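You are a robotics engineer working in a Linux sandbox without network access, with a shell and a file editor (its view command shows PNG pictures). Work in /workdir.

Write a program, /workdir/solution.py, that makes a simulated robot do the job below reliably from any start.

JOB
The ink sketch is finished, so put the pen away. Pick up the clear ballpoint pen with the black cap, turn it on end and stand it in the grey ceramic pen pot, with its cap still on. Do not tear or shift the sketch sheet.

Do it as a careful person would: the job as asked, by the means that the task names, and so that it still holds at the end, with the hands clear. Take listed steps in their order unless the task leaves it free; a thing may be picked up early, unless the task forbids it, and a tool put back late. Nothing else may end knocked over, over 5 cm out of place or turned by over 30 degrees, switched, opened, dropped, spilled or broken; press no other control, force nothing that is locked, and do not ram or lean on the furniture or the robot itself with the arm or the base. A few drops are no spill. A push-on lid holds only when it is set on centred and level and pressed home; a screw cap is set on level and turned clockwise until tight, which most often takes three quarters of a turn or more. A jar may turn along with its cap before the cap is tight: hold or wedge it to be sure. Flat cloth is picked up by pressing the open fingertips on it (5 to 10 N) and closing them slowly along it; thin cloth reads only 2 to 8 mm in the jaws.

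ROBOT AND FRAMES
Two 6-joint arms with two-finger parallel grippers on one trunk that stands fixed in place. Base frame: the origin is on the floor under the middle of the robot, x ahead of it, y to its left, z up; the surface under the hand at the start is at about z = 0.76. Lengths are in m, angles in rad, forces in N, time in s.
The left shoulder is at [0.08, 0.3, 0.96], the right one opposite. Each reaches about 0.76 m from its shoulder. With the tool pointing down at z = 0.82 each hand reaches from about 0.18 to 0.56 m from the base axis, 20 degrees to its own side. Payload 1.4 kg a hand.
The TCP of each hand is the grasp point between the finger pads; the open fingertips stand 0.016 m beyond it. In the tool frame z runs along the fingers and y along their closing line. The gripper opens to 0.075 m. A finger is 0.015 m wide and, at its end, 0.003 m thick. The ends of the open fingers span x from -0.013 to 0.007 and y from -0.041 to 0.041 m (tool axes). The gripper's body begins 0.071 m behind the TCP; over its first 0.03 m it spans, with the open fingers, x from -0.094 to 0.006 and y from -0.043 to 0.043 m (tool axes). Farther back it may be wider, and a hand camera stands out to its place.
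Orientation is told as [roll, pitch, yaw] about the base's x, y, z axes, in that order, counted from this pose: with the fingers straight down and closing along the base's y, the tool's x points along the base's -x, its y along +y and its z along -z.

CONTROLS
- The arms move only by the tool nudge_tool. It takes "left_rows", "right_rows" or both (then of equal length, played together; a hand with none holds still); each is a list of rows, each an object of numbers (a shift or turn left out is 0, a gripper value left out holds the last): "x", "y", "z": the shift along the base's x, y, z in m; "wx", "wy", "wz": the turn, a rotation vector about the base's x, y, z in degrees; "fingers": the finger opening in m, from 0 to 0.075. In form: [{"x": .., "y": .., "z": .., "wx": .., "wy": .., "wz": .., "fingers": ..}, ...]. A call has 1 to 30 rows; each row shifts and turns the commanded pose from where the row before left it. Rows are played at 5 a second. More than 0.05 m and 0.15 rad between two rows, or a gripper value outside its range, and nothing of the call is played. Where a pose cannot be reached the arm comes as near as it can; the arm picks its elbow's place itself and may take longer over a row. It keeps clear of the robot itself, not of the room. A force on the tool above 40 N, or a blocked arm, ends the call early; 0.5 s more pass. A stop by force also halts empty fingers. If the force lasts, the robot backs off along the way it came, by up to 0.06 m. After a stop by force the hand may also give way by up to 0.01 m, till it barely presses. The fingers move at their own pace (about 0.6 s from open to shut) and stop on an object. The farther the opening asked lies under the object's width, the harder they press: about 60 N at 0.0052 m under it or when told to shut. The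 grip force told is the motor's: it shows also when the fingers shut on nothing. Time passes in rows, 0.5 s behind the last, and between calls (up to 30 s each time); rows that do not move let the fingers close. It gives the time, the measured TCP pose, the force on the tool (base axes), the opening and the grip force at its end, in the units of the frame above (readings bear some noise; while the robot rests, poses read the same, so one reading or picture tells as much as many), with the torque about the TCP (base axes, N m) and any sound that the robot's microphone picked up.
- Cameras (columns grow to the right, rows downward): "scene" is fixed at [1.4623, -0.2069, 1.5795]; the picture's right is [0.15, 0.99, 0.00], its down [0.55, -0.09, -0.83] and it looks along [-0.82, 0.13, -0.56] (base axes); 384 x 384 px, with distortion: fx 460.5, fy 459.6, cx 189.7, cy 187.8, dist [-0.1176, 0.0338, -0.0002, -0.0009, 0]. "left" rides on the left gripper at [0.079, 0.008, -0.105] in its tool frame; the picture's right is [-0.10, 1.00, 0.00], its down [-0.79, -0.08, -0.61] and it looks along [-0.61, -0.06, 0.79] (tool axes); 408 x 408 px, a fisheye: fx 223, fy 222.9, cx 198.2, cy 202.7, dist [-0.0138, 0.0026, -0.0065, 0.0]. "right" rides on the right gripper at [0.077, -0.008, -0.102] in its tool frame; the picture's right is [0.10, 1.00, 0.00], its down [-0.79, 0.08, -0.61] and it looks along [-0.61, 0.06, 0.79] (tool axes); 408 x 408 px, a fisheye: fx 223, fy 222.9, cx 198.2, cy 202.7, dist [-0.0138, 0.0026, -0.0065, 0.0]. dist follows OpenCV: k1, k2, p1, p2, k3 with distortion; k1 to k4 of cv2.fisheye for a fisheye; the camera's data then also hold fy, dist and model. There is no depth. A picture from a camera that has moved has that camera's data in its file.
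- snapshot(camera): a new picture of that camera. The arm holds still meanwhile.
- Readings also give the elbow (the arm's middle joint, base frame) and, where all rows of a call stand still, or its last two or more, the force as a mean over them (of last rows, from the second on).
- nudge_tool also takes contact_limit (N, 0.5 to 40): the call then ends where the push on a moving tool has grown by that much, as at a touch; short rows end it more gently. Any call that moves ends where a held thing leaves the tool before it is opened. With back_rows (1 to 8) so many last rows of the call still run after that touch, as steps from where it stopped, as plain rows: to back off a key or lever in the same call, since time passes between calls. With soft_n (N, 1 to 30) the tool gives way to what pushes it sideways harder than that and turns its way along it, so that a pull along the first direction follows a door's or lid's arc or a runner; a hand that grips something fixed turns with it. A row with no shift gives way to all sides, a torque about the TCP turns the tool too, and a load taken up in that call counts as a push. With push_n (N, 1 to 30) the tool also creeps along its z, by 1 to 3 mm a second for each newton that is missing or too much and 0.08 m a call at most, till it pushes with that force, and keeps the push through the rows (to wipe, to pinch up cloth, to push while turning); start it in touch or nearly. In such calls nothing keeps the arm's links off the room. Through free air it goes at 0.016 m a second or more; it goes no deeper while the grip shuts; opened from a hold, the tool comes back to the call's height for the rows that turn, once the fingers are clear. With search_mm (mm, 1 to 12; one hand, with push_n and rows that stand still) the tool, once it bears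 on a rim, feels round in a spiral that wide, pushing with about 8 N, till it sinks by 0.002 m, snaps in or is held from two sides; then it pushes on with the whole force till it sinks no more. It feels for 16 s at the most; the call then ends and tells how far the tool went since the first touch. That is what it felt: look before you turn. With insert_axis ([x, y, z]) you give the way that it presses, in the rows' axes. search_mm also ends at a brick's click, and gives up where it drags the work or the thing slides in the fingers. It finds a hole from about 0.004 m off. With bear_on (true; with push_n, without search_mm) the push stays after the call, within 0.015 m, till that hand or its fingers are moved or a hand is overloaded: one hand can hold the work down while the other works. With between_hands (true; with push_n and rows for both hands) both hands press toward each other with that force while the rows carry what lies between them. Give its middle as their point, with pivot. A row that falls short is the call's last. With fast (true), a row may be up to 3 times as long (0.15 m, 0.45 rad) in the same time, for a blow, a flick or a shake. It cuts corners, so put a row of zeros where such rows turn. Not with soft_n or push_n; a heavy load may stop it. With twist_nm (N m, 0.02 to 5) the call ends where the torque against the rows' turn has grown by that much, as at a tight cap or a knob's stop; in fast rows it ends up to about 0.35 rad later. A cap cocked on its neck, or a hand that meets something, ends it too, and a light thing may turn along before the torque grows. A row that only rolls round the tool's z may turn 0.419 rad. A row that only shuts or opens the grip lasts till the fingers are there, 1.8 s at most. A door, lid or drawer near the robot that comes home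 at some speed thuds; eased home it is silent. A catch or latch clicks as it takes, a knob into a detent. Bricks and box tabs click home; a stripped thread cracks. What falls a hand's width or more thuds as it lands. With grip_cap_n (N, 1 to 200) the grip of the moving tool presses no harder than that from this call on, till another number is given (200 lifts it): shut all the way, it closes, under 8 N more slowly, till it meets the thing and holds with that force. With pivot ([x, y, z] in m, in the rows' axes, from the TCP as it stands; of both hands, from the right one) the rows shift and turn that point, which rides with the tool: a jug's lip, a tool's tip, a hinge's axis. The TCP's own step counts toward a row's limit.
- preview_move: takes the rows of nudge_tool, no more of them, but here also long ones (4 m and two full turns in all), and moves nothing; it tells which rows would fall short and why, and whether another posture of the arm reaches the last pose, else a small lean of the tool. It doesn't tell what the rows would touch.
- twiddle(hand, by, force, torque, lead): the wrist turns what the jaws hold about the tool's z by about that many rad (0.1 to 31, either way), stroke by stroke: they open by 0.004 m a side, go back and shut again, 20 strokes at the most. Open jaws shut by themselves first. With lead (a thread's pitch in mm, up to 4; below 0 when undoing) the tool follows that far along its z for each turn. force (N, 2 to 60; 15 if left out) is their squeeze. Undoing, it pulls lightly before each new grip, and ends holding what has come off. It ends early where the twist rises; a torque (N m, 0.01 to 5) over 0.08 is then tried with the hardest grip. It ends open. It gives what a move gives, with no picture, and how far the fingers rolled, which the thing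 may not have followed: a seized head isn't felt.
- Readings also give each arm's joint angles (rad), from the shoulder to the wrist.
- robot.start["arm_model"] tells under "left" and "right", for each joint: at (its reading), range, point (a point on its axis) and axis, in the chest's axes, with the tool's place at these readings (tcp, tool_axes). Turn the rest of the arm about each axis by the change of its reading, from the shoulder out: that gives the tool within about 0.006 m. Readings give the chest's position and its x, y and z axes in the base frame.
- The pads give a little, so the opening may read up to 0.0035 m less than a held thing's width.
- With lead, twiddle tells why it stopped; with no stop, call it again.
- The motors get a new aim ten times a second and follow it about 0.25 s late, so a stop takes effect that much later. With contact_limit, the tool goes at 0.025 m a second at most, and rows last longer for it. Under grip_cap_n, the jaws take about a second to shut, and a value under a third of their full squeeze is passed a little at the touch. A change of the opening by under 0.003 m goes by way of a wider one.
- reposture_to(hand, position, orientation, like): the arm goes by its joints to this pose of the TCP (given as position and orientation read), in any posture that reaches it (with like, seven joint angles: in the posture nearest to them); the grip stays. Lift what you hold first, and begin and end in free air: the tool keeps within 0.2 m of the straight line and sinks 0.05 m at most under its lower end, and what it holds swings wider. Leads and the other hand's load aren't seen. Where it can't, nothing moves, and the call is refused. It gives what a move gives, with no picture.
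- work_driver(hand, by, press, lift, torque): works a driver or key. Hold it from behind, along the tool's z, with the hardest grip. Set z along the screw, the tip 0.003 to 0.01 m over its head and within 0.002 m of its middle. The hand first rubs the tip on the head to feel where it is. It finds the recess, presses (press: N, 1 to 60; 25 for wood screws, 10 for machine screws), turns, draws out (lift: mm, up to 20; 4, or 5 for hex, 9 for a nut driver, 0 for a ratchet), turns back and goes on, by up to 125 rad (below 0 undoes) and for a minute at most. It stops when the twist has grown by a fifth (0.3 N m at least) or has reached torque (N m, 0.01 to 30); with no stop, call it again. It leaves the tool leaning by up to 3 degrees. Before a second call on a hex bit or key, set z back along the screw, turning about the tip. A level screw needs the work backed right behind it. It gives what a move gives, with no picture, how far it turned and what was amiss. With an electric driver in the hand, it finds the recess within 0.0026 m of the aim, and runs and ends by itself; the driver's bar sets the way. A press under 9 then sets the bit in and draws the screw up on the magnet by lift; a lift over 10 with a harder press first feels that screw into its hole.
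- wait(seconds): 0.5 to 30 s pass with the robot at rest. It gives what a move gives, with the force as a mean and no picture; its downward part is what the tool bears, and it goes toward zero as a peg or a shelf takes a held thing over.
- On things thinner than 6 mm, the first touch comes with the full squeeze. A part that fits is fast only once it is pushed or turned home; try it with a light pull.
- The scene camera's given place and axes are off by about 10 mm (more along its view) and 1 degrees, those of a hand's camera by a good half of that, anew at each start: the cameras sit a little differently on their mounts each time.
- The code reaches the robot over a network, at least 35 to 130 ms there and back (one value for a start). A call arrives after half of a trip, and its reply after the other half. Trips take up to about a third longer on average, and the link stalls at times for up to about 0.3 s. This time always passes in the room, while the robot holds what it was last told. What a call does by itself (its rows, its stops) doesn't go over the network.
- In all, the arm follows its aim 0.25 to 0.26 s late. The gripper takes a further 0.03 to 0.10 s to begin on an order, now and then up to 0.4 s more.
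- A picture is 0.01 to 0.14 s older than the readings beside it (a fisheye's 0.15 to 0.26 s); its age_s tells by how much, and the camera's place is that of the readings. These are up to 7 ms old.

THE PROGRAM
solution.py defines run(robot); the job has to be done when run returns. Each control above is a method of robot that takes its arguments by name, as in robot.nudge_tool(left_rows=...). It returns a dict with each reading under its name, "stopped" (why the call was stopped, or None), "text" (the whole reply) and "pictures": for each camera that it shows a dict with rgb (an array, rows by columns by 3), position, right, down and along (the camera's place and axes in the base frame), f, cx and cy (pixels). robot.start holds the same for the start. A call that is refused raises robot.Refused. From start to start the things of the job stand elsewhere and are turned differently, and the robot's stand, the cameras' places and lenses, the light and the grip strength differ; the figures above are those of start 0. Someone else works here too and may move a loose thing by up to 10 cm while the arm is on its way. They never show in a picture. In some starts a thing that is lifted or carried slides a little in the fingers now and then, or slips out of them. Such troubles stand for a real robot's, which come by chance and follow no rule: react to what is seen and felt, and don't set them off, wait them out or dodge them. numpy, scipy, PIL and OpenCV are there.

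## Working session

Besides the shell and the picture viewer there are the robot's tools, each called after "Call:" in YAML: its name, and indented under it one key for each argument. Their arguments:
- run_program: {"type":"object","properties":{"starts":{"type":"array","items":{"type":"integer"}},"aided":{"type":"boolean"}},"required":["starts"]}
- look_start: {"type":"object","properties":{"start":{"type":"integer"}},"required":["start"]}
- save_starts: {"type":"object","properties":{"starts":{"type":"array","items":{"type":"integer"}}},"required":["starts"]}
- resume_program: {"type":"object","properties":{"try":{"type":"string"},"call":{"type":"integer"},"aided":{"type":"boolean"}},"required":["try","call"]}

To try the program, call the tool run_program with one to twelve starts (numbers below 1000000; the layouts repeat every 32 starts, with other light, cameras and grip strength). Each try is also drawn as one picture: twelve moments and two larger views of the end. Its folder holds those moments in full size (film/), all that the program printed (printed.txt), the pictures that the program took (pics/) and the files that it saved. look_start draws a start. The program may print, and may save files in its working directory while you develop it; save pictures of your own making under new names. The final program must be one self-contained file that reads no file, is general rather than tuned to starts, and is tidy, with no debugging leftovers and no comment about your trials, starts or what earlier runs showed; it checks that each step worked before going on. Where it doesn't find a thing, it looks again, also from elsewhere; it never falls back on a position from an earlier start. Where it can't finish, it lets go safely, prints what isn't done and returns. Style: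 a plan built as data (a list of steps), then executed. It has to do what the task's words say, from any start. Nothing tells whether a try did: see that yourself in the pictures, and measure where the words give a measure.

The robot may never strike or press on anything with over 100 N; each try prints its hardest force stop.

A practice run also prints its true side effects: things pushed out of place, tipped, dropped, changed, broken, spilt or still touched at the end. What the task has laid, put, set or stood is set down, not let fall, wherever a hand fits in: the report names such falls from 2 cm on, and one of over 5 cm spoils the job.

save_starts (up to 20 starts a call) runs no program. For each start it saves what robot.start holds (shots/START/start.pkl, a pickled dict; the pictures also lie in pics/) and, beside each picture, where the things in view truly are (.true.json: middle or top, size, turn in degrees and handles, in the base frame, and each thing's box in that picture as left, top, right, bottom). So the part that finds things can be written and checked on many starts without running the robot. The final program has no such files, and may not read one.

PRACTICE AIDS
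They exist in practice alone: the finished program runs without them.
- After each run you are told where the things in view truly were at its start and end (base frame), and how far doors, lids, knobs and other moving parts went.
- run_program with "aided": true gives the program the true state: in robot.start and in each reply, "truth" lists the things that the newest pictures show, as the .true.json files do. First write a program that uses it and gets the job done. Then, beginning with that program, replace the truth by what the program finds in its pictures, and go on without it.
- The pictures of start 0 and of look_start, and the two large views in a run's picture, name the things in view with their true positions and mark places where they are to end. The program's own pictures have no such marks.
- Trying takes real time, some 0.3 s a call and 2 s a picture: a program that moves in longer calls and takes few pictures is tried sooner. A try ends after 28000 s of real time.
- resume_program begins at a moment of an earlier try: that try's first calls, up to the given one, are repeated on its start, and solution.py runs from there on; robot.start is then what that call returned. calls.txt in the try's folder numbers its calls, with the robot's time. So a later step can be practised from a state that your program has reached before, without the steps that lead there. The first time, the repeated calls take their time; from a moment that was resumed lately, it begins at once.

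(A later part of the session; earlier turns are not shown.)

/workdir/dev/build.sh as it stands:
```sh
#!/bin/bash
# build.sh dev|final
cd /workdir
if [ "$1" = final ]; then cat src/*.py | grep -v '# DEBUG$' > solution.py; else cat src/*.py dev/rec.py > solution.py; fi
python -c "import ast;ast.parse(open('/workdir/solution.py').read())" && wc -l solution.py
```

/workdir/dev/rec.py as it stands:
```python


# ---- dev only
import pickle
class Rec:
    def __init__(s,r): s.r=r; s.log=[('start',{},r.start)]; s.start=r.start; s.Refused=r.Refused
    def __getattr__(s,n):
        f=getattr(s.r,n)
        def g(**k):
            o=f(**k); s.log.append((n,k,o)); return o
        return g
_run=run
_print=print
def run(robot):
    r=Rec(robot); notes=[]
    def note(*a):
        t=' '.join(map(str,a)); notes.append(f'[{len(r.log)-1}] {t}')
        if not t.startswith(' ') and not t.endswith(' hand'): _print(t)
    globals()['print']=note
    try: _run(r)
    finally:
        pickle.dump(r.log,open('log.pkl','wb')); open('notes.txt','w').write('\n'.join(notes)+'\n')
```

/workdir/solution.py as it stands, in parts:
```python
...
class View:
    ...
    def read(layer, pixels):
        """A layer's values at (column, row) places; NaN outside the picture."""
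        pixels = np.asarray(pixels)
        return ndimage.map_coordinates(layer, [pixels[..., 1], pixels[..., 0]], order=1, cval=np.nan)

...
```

Call:
run_program:
  starts: [16,14,21]
  aided: true

```text
start 16: the program ran to its end; ended at 333 s after 271 calls; force stops 0; side effects: none; picture: runs/025_start16/film.png
truly, at the start (base frame, m): ballpoint pen middle [0.462, 0.141, 0.765], turned -51.0 degrees; pen pot middle [0.574, -0.237, 0.805], turned -110.0 degrees; model stand middle [0.469, 0.639, 0.43], turned 0.0 degrees; curtain ring middle [0.435, 0.435, 0.839], slid to 0.0 (shut 0.0, open -0.226); curtain ring middle [0.355, 0.435, 0.839], slid to 0.0 (shut 0.0, open -0.15); pen cap middle [0.434, 0.207, 0.766], turned -50.0 degrees; block magnet middle [0.41, 0.19, 0.763], turned 3.0 degrees; curtain ring middle [0.295, 0.435, 0.839], slid to -0.0 (shut 0.0, open -0.094); curtain ring middle [0.253, 0.435, 0.839], slid to -0.0 (shut 0.0, open -0.056); block magnet middle [0.414, -0.137, 0.763], turned 24.0 degrees; wing nut middle [0.283, -0.12, 0.816], turned 0.0 degrees; washer middle [0.283, -0.12, 0.804], turned 0.0 degrees; washer middle [0.283, -0.12, 0.802], turned 0.0 degrees; hex lock nut middle [0.283, -0.12, 0.797], turned 0.0 degrees; curtain ring middle [0.596, 0.435, 0.839], slid to 0.0 (shut 0.0, open -0.379); push pin middle [0.645, 0.197, 0.773], turned 0.0 degrees
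truly, at the end (base frame, m): ballpoint pen middle [0.562, -0.235, 0.826], turned 117.0 degrees; pen pot middle [0.573, -0.236, 0.805], turned -110.0 degrees; model stand middle [0.469, 0.639, 0.43], turned 0.0 degrees; curtain ring middle [0.295, 0.435, 0.839], slid to -0.0 (shut 0.0, open -0.094); curtain ring middle [0.355, 0.435, 0.839], slid to 0.0 (shut 0.0, open -0.15); curtain ring middle [0.253, 0.435, 0.839], slid to -0.0 (shut 0.0, open -0.056); curtain ring middle [0.435, 0.435, 0.839], slid to 0.0 (shut 0.0, open -0.226); pen cap middle [0.524, -0.236, 0.887], turned 117.0 degrees; curtain ring middle [0.518, 0.435, 0.839], slid to 0.0 (shut 0.0, open -0.305); wing nut middle [0.283, -0.12, 0.816], turned 0.0 degrees; block magnet middle [0.41, 0.189, 0.763], turned 3.0 degrees; washer middle [0.283, -0.12, 0.804], turned 0.0 degrees; washer middle [0.283, -0.12, 0.802], turned 0.0 degrees; block magnet middle [0.414, -0.137, 0.763], turned 24.0 degrees; block magnet middle [0.408, 0.031, 0.763], turned 76.0 degrees; plaster wedge middle [0.664, 0.552, 0.897], turned 15.0 degrees
truly, parts that move: curtain ring slides from 0 (shut) to -226 (open) mm: 0 at the start, 0 to 0 on the way, 0 at the end; curtain ring slides from 0 (shut) to -150 (open) mm: 0 at the start, 0 to 0 on the way, 0 at the end; curtain ring slides from 0 (shut) to -94 (open) mm: -0 at the start, -0 to -0 on the way, -0 at the end; curtain ring slides from 0 (shut) to -56 (open) mm: -0 at the start, -0 to -0 on the way, -0 at the end; curtain ring slides from 0 (shut) to -379 (open) mm: 0 at the start, 0 to 0 on the way, 0 at the end; model turntable turns from 0 (shut) to 90 (open) degrees: 0 at the start, 0 to 0 on the way, 0 at the end; curtain ring slides from 0 (shut) to -305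 (open) mm: 0 at the start, 0 to 0 on the way, 0 at the end; curtain ring slides from 0 (shut) to -17 (open) mm: -0 at the start, -0 to -0 on the way, -0 at the end
FAULT turn:-160:0
turned to Pen(mouth=array([ 0.416, -0.184,  0.765]), heading=np.float64(-2.792526803190927), score=1.0)
setback: injected
the pen stands in the pot

start 14: the program ran to its end; ended at 342 s after 268 calls; force stops 0; side effects: none; picture: runs/025_start14/film.png
truly, at the start (base frame, m): ballpoint pen middle [0.562, 0.091, 0.765], turned -51.0 degrees; pen pot middle [0.492, -0.267, 0.805], turned 98.0 degrees; model stand middle [0.569, 0.589, 0.43], turned 0.0 degrees; curtain ring middle [0.395, 0.385, 0.839], slid to -0.0 (shut 0.0, open -0.094); curtain ring middle [0.353, 0.385, 0.839], slid to -0.0 (shut 0.0, open -0.056); curtain ring middle [0.455, 0.385, 0.839], slid to 0.0 (shut 0.0, open -0.15); curtain ring middle [0.31, 0.385, 0.839], slid to -0.0 (shut 0.0, open -0.017); wing nut middle [0.383, -0.17, 0.816], turned 0.0 degrees; washer middle [0.383, -0.17, 0.804], turned 0.0 degrees; washer middle [0.383, -0.17, 0.802], turned 0.0 degrees; hex lock nut middle [0.383, -0.17, 0.797], turned 0.0 degrees; curtain ring middle [0.535, 0.385, 0.839], slid to 0.0 (shut 0.0, open -0.226); block magnet middle [0.514, -0.187, 0.763], turned 24.0 degrees; pen cap middle [0.534, 0.157, 0.766], turned -50.0 degrees; block magnet middle [0.51, 0.14, 0.763], turned 3.0 degrees; curtain ring middle [0.618, 0.385, 0.839], slid to 0.0 (shut 0.0, open -0.305)
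truly, at the end (base frame, m): ballpoint pen middle [0.483, -0.274, 0.826], turned 143.0 degrees; pen pot middle [0.492, -0.267, 0.805], turned 98.0 degrees; model stand middle [0.569, 0.589, 0.43], turned 0.0 degrees; curtain ring middle [0.31, 0.385, 0.839], slid to -0.0 (shut 0.0, open -0.017); pen cap middle [0.448, -0.287, 0.887], turned 143.0 degrees; curtain ring middle [0.353, 0.385, 0.839], slid to -0.0 (shut 0.0, open -0.056); curtain ring middle [0.395, 0.385, 0.839], slid to -0.0 (shut 0.0, open -0.094); curtain ring middle [0.455, 0.385, 0.839], slid to 0.0 (shut 0.0, open -0.15); wing nut middle [0.383, -0.17, 0.816], turned 0.0 degrees; curtain ring middle [0.535, 0.385, 0.839], slid to 0.0 (shut 0.0, open -0.226); block magnet middle [0.51, 0.139, 0.763], turned 3.0 degrees; pebble middle [0.545, 0.615, 0.917], turned 40.0 degrees; model turntable middle [0.5, 0.649, 0.901], turned to 0.0 degrees (shut 0.0, open 90.0); plaster cube middle [0.47, 0.685, 0.937], turned 25.0 degrees; block magnet middle [0.508, -0.019, 0.763], turned 76.0 degrees
truly, parts that move: curtain ring slides from 0 (shut) to -94 (open) mm: -0 at the start, -0 to -0 on the way, -0 at the end; curtain ring slides from 0 (shut) to -56 (open) mm: -0 at the start, -0 to -0 on the way, -0 at the end; curtain ring slides from 0 (shut) to -150 (open) mm: 0 at the start, 0 to 0 on the way, 0 at the end; curtain ring slides from 0 (shut) to -17 (open) mm: -0 at the start, -0 to -0 on the way, -0 at the end; curtain ring slides from 0 (shut) to -226 (open) mm: 0 at the start, 0 to 0 on the way, 0 at the end; curtain ring slides from 0 (shut) to -305 (open) mm: 0 at the start, 0 to 0 on the way, 0 at the end; model turntable turns from 0 (shut) to 90 (open) degrees: 0 at the start, 0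 to 0 on the way, 0 at the end; curtain ring slides from 0 (shut) to -379 (open) mm: 0 at the start, 0 to 0 on the way, 0 at the end
FAULT turn:160:1
turned to Pen(mouth=array([ 0.448, -0.056,  0.765]), heading=np.float64(2.6179938779914944), score=1.0)
setback: injected
the pen stands in the pot

start 21: the program ran to its end; ended at 341 s after 270 calls; force stops 0; side effects: none; picture: runs/025_start21/film.png
truly, at the start (base frame, m): ballpoint pen middle [0.562, 0.141, 0.765], turned -51.0 degrees; pen pot middle [0.595, -0.235, 0.805], turned -82.0 degrees; model stand middle [0.569, 0.639, 0.43], turned 0.0 degrees; curtain ring middle [0.395, 0.435, 0.839], slid to -0.0 (shut 0.0, open -0.094); curtain ring middle [0.353, 0.435, 0.839], slid to -0.0 (shut 0.0, open -0.056); curtain ring middle [0.455, 0.435, 0.839], slid to 0.0 (shut 0.0, open -0.15); curtain ring middle [0.31, 0.435, 0.839], slid to -0.0 (shut 0.0, open -0.017); wing nut middle [0.383, -0.12, 0.816], turned 0.0 degrees; block magnet middle [0.51, 0.19, 0.763], turned 3.0 degrees; pen cap middle [0.534, 0.207, 0.766], turned -50.0 degrees; washer middle [0.383, -0.12, 0.804], turned 0.0 degrees; washer middle [0.383, -0.12, 0.802], turned 0.0 degrees; hex lock nut middle [0.383, -0.12, 0.797], turned 0.0 degrees; block magnet middle [0.514, -0.137, 0.763], turned 24.0 degrees; block magnet middle [0.507, 0.031, 0.763], turned 76.0 degrees; curtain ring middle [0.696, 0.435, 0.839], slid to 0.0 (shut 0.0, open -0.379)
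truly, at the end (base frame, m): ballpoint pen middle [0.585, -0.239, 0.826], turned -133.0 degrees; pen pot middle [0.594, -0.236, 0.805], turned -80.0 degrees; model stand middle [0.569, 0.639, 0.43], turned 0.0 degrees; curtain ring middle [0.31, 0.435, 0.839], slid to -0.0 (shut 0.0, open -0.017); curtain ring middle [0.455, 0.435, 0.839], slid to 0.0 (shut 0.0, open -0.15); pen cap middle [0.549, -0.254, 0.886], turned -133.0 degrees; wing nut middle [0.383, -0.12, 0.816], turned 0.0 degrees; curtain ring middle [0.535, 0.435, 0.839], slid to 0.0 (shut 0.0, open -0.226); washer middle [0.383, -0.12, 0.802], turned 0.0 degrees; hex lock nut middle [0.383, -0.12, 0.797], turned 0.0 degrees; block magnet middle [0.51, 0.189, 0.763], turned 3.0 degrees; curtain ring middle [0.618, 0.435, 0.839], slid to 0.0 (shut 0.0, open -0.305); block magnet middle [0.508, 0.031, 0.763], turned 76.0 degrees
truly, parts that move: curtain ring slides from 0 (shut) to -94 (open) mm: -0 at the start, -0 to -0 on the way, -0 at the end; curtain ring slides from 0 (shut) to -56 (open) mm: -0 at the start, -0 to -0 on the way, -0 at the end; curtain ring slides from 0 (shut) to -150 (open) mm: 0 at the start, 0 to 0 on the way, 0 at the end; curtain ring slides from 0 (shut) to -17 (open) mm: -0 at the start, -0 to -0 on the way, -0 at the end; curtain ring slides from 0 (shut) to -379 (open) mm: 0 at the start, 0 to 0 on the way, 0 at the end; model turntable turns from 0 (shut) to 90 (open) degrees: 0 at the start, 0 to 0 on the way, 0 at the end; curtain ring slides from 0 (shut) to -226 (open) mm: 0 at the start, 0 to 0 on the way, 0 at the end; curtain ring slides from 0 (shut) to -305 (open) mm: 0 at the start, 0 to 0 on the way, 0 at the end
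FAULT turn:180:0
turned to Pen(mouth=array([ 0.448, -0.04 ,  0.765]), heading=np.float64(2.6179938779914944), score=1.0)
setback: injected
the pen stands in the pot
```

```bash
cd /workdir/runs; for s in 16 14 21; do echo == $s; sed -n '/turned to/,/stand: /p' 025_start$s/notes.txt | cut -c1-130 | head -30; done
```

```text
== 16
[98] turned to Pen(mouth=array([ 0.416, -0.184,  0.765]), heading=np.float64(-2.792526803190927), score=1.0)
[111]   lay error 12.3
[114] setback: injected
[114] pick: right hand
[114]    {'grip': Grip(to_tip=0.065, tip_side=True, lean=np.float64(-0.3490658503988659))}
[117]   pen seen [ 0.394 -0.19   0.765] -160 s 0.95 off [20.  6. 69.]
[121]   pen seen [ 0.413 -0.185  0.765] -160 s 0.99 off [-18.  -5.  33.]
[125]   pen seen [ 0.417 -0.183  0.765] -160 s 0.93 off [-3. -1. 21.]
[143]   table error -5.6
[144]   pen seen [ 0.423 -0.182  0.765] -160 s 0.96 off [-8. -2. -6.]
[152]   pen seen [ 0.422 -0.181  0.765] -160 s 0.83 off [-0. -1. -5.]
[155] lay: right hand
[155]    {'place': Pen(mouth=array([ 0.416, -0.248,  0.765]), heading=np.float64(-1.5707963267948966), score=1.0)}
[176]   lay error -3.2
[179] pick: right hand
[179]    {'grip': Grip(to_tip=0.09, tip_side=True, lean=np.float64(0.3490658503988659))}
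[182]   pen seen [ 0.414 -0.26   0.765] -89 s 1.00 off [ 2. 10. 74.]
[186]   pen seen [ 0.418 -0.262  0.765] -90 s 1.00 off [-2.  5. 34.]
[190]   pen seen [ 0.419 -0.258  0.765] -89 s 1.00 off [-1. -5. 19.]
[205]   table error -0.6
[206]   pen seen [ 0.418 -0.263  0.765] -87 s 0.71 off [-0.  0. -1.]
[214]   pen seen [ 0.417 -0.262  0.765] -87 s 0.87 off [ 0. -1. -1.]
[217] stand: right hand
== 14
[98] turned to Pen(mouth=array([ 0.448, -0.056,  0.765]), heading=np.float64(2.6179938779914944), score=1.0)
[118]   lay error 1.8
[121] setback: injected
[121] pick: left hand
[121]    {'grip': Grip(to_tip=0.065, tip_side=True, lean=np.float64(-0.3490658503988659))}
[125]   pen seen [ 0.463 -0.076  0.765] 152 s 1.00 off [-14.  22.  77.]
[129]   pen seen [ 0.449 -0.069  0.765] 153 s 0.93 off [17. -8. 36.]
[133]   pen seen [ 0.449 -0.069  0.765] 153 s 0.95 off [-0.  1. 20.]
[144]   table error 7.3
[145]   pen seen [ 0.444 -0.066  0.765] 153 s 0.94 off [ 5. -3.  7.]
[153]   pen seen [ 0.445 -0.067  0.765] 153 s 0.84 off [-0. -1.  8.]
[156] lay: left hand
[156]    {'place': Pen(mouth=array([ 0.448, -0.024,  0.765]), heading=np.float64(1.9198621771937625), score=1.0)}
[173]   lay error 5.2
[176] pick: right hand
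[176]    {'grip': Grip(to_tip=0.09, tip_side=True, lean=np.float64(0.3490658503988659))}
[180]   pen seen [ 0.447 -0.016  0.765] 105 s 1.00 off [ 4. -9. 76.]
[184]   pen seen [ 0.447 -0.015  0.765] 105 s 1.00 off [ 3. -0. 37.]
[188]   pen seen [ 0.449 -0.019  0.765] 106 s 0.92 off [-2.  4. 21.]
[202]   table error 2.0
[203]   pen seen [ 0.448 -0.016  0.765] 105 s 0.94 off [-1.  2.  2.]
[211]   pen seen [ 0.448 -0.017  0.765] 105 s 0.97 off [-1.  2.  2.]
[214] stand: right hand
== 21
[93] turned to Pen(mouth=array([ 0.448, -0.04 ,  0.765]), heading=np.float64(2.6179938779914944), score=1.0)
[113]   lay error 1.5
[116] setback: injected
[116] pick: right hand
[116]    {'grip': Grip(to_tip=0.065, tip_side=True, lean=np.float64(-0.3490658503988659))}
[119]   pen seen [ 0.457 -0.045  0.765] 149 s 1.00 off [-9.  5. 76.]
[123]   pen seen [ 0.452 -0.04   0.765] 150 s 0.95 off [ 7. -2. 37.]
[127]   pen seen [ 0.45  -0.036  0.765] 150 s 0.95 off [ 3. -5. 19.]
[139]   table error 3.0
[140]   pen seen [ 0.45  -0.036  0.765] 150 s 0.92 off [ 4. -5.  3.]
[148]   pen seen [ 0.45  -0.036  0.765] 150 s 0.95 off [-0.  0.  4.]
[151] lay: right hand
[151]    {'place': Pen(mouth=array([ 0.448, -0.248,  0.765]), heading=np.float64(-1.5707963267948966), score=1.0)}
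[173]   lay error -1.5
[176] pick: right hand
[176]    {'grip': Grip(to_tip=0.09, tip_side=True, lean=np.float64(0.3490658503988659))}
[179]   pen seen [ 0.452 -0.252  0.765] -89 s 1.00 off [ 1.  4. 74.]
[183]   pen seen [ 0.453 -0.25   0.765] -89 s 1.00 off [ 2. -1. 34.]
[187]   pen seen [ 0.453 -0.245  0.765] -89 s 1.00 off [-0. -6. 21.]
[200]   table error 3.1
[201]   pen seen [ 0.45  -0.255  0.765] -87 s 0.87 off [1. 4. 3.]
[207]   pen seen [ 0.45  -0.253  0.765] -87 s 0.88 off [-0. -1.  4.]
[210] stand: right hand
```

```bash
cd /workdir && grep -n 'DEBUG' src/*.py | cut -c1-120; dev/build.sh final; python -m pyflakes solution.py 2>&1 | head; awk 'length>120 {print FILENAME": "FNR": "length}' solution.py; grep -n -i -E 'debug|open\(|pickle|truth|trial|start [0-9]|import' solution.py; python - <<'E'
import ast,re,collections
s=open('/workdir/solution.py').read(); t=ast.parse(s)
loads=collections.Counter()
for n in ast.walk(t):
    if isinstance(n,ast.Name) and isinstance(n.ctx,ast.Load): loads[n.id]+=1
    if isinstance(n,ast.Attribute) and isinstance(n.ctx,ast.Load): loads[n.attr]+=1
for n in ast.walk(t):
    if isinstance(n,(ast.FunctionDef,ast.ClassDef)) and not loads[n.name] and not n.name.startswith('__'): print('unused def',n.name)
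    if isinstance(n,ast.Attribute) and isinstance(n.ctx,ast.Store) and not loads[n.attr]: print('unused attr',n.attr)
    if isinstance(n,ast.Name) and isinstance(n.ctx,ast.Store) and not loads[n.id] and n.id!='_': print('unused name',n.id)
for f in ast.walk(t):
    if isinstance(f,ast.FunctionDef):
        L={n.id for n in ast.walk(f) if isinstance(n,ast.Name) and isinstance(n.ctx,ast.Load)}
        S={n.id for n in ast.walk(f) if isinstance(n,ast.Name) and isinstance(n.ctx,ast.Store)}|{a.arg for a in f.args.args}
        if S-L-{'_','self'}: print(f.name,S-L-{'_','self'})
L=s.split('\n')
for i,l in enumerate(L):
    if re.match(r'(def |class |# ---)',l) and not (L[i-1]=='' and (L[i-2]=='' and L[i-3]!='' or L[i-2].startswith('# ---'))): print('blank lines',i+1,l[:40])
E
```

```text
src/d_qcheck.py:25:    print(f"  enters: inside {inside:.2f} ({opening.sum()}) before {before:.2f} ({near_wall.sum()}) o
src/h_job.py:109:        print(f"  pen seen {pen.mouth.round(3)} {np.degrees(pen.heading):.0f} s {pen.score:.2f} off {(1
src/h_job.py:135:        print(f"  table error {table_error * 1000:.1f}")  # DEBUG
src/h_job.py:149:        hand.look()  # DEBUG
src/h_job.py:160:        print(f"  lay error {(hand.pose.point[2] - PEN_AXIS_Z) * 1000:.1f}")  # DEBUG
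src/h_job.py:171:        print(f"  pot seen {pot and (pot.rim.round(3), round(pot.score, 2))}")  # DEBUG
src/h_job.py:211:            print(f"  entry blocked {blocked} off {((pinch - entry(0).point) * 1000).round()}")  # DEBU
src/h_job.py:222:        print(f"  floor {((hand.pose.point - entry(-POT_DEPTH).point) * 1000).round()}")  # DEBUG
src/h_job.py:223:        hand.look()  # DEBUG
src/h_job.py:242:                print(f"  standing {pot and (round(pot.score, 2), round(standing_score(view, pot), 2))}
src/h_job.py:284:                print("  ", step.details)  # DEBUG
1192 solution.py
python3.13: No module named pyflakes
8:from collections import namedtuple
10:import cv2
11:import numpy as np
12:from scipy import ndimage
13:from scipy.optimize import least_squares
14:from scipy.spatial.transform import Rotation
unused def run
unused def pick
unused def lay
unused def stand
unused def confirm
```

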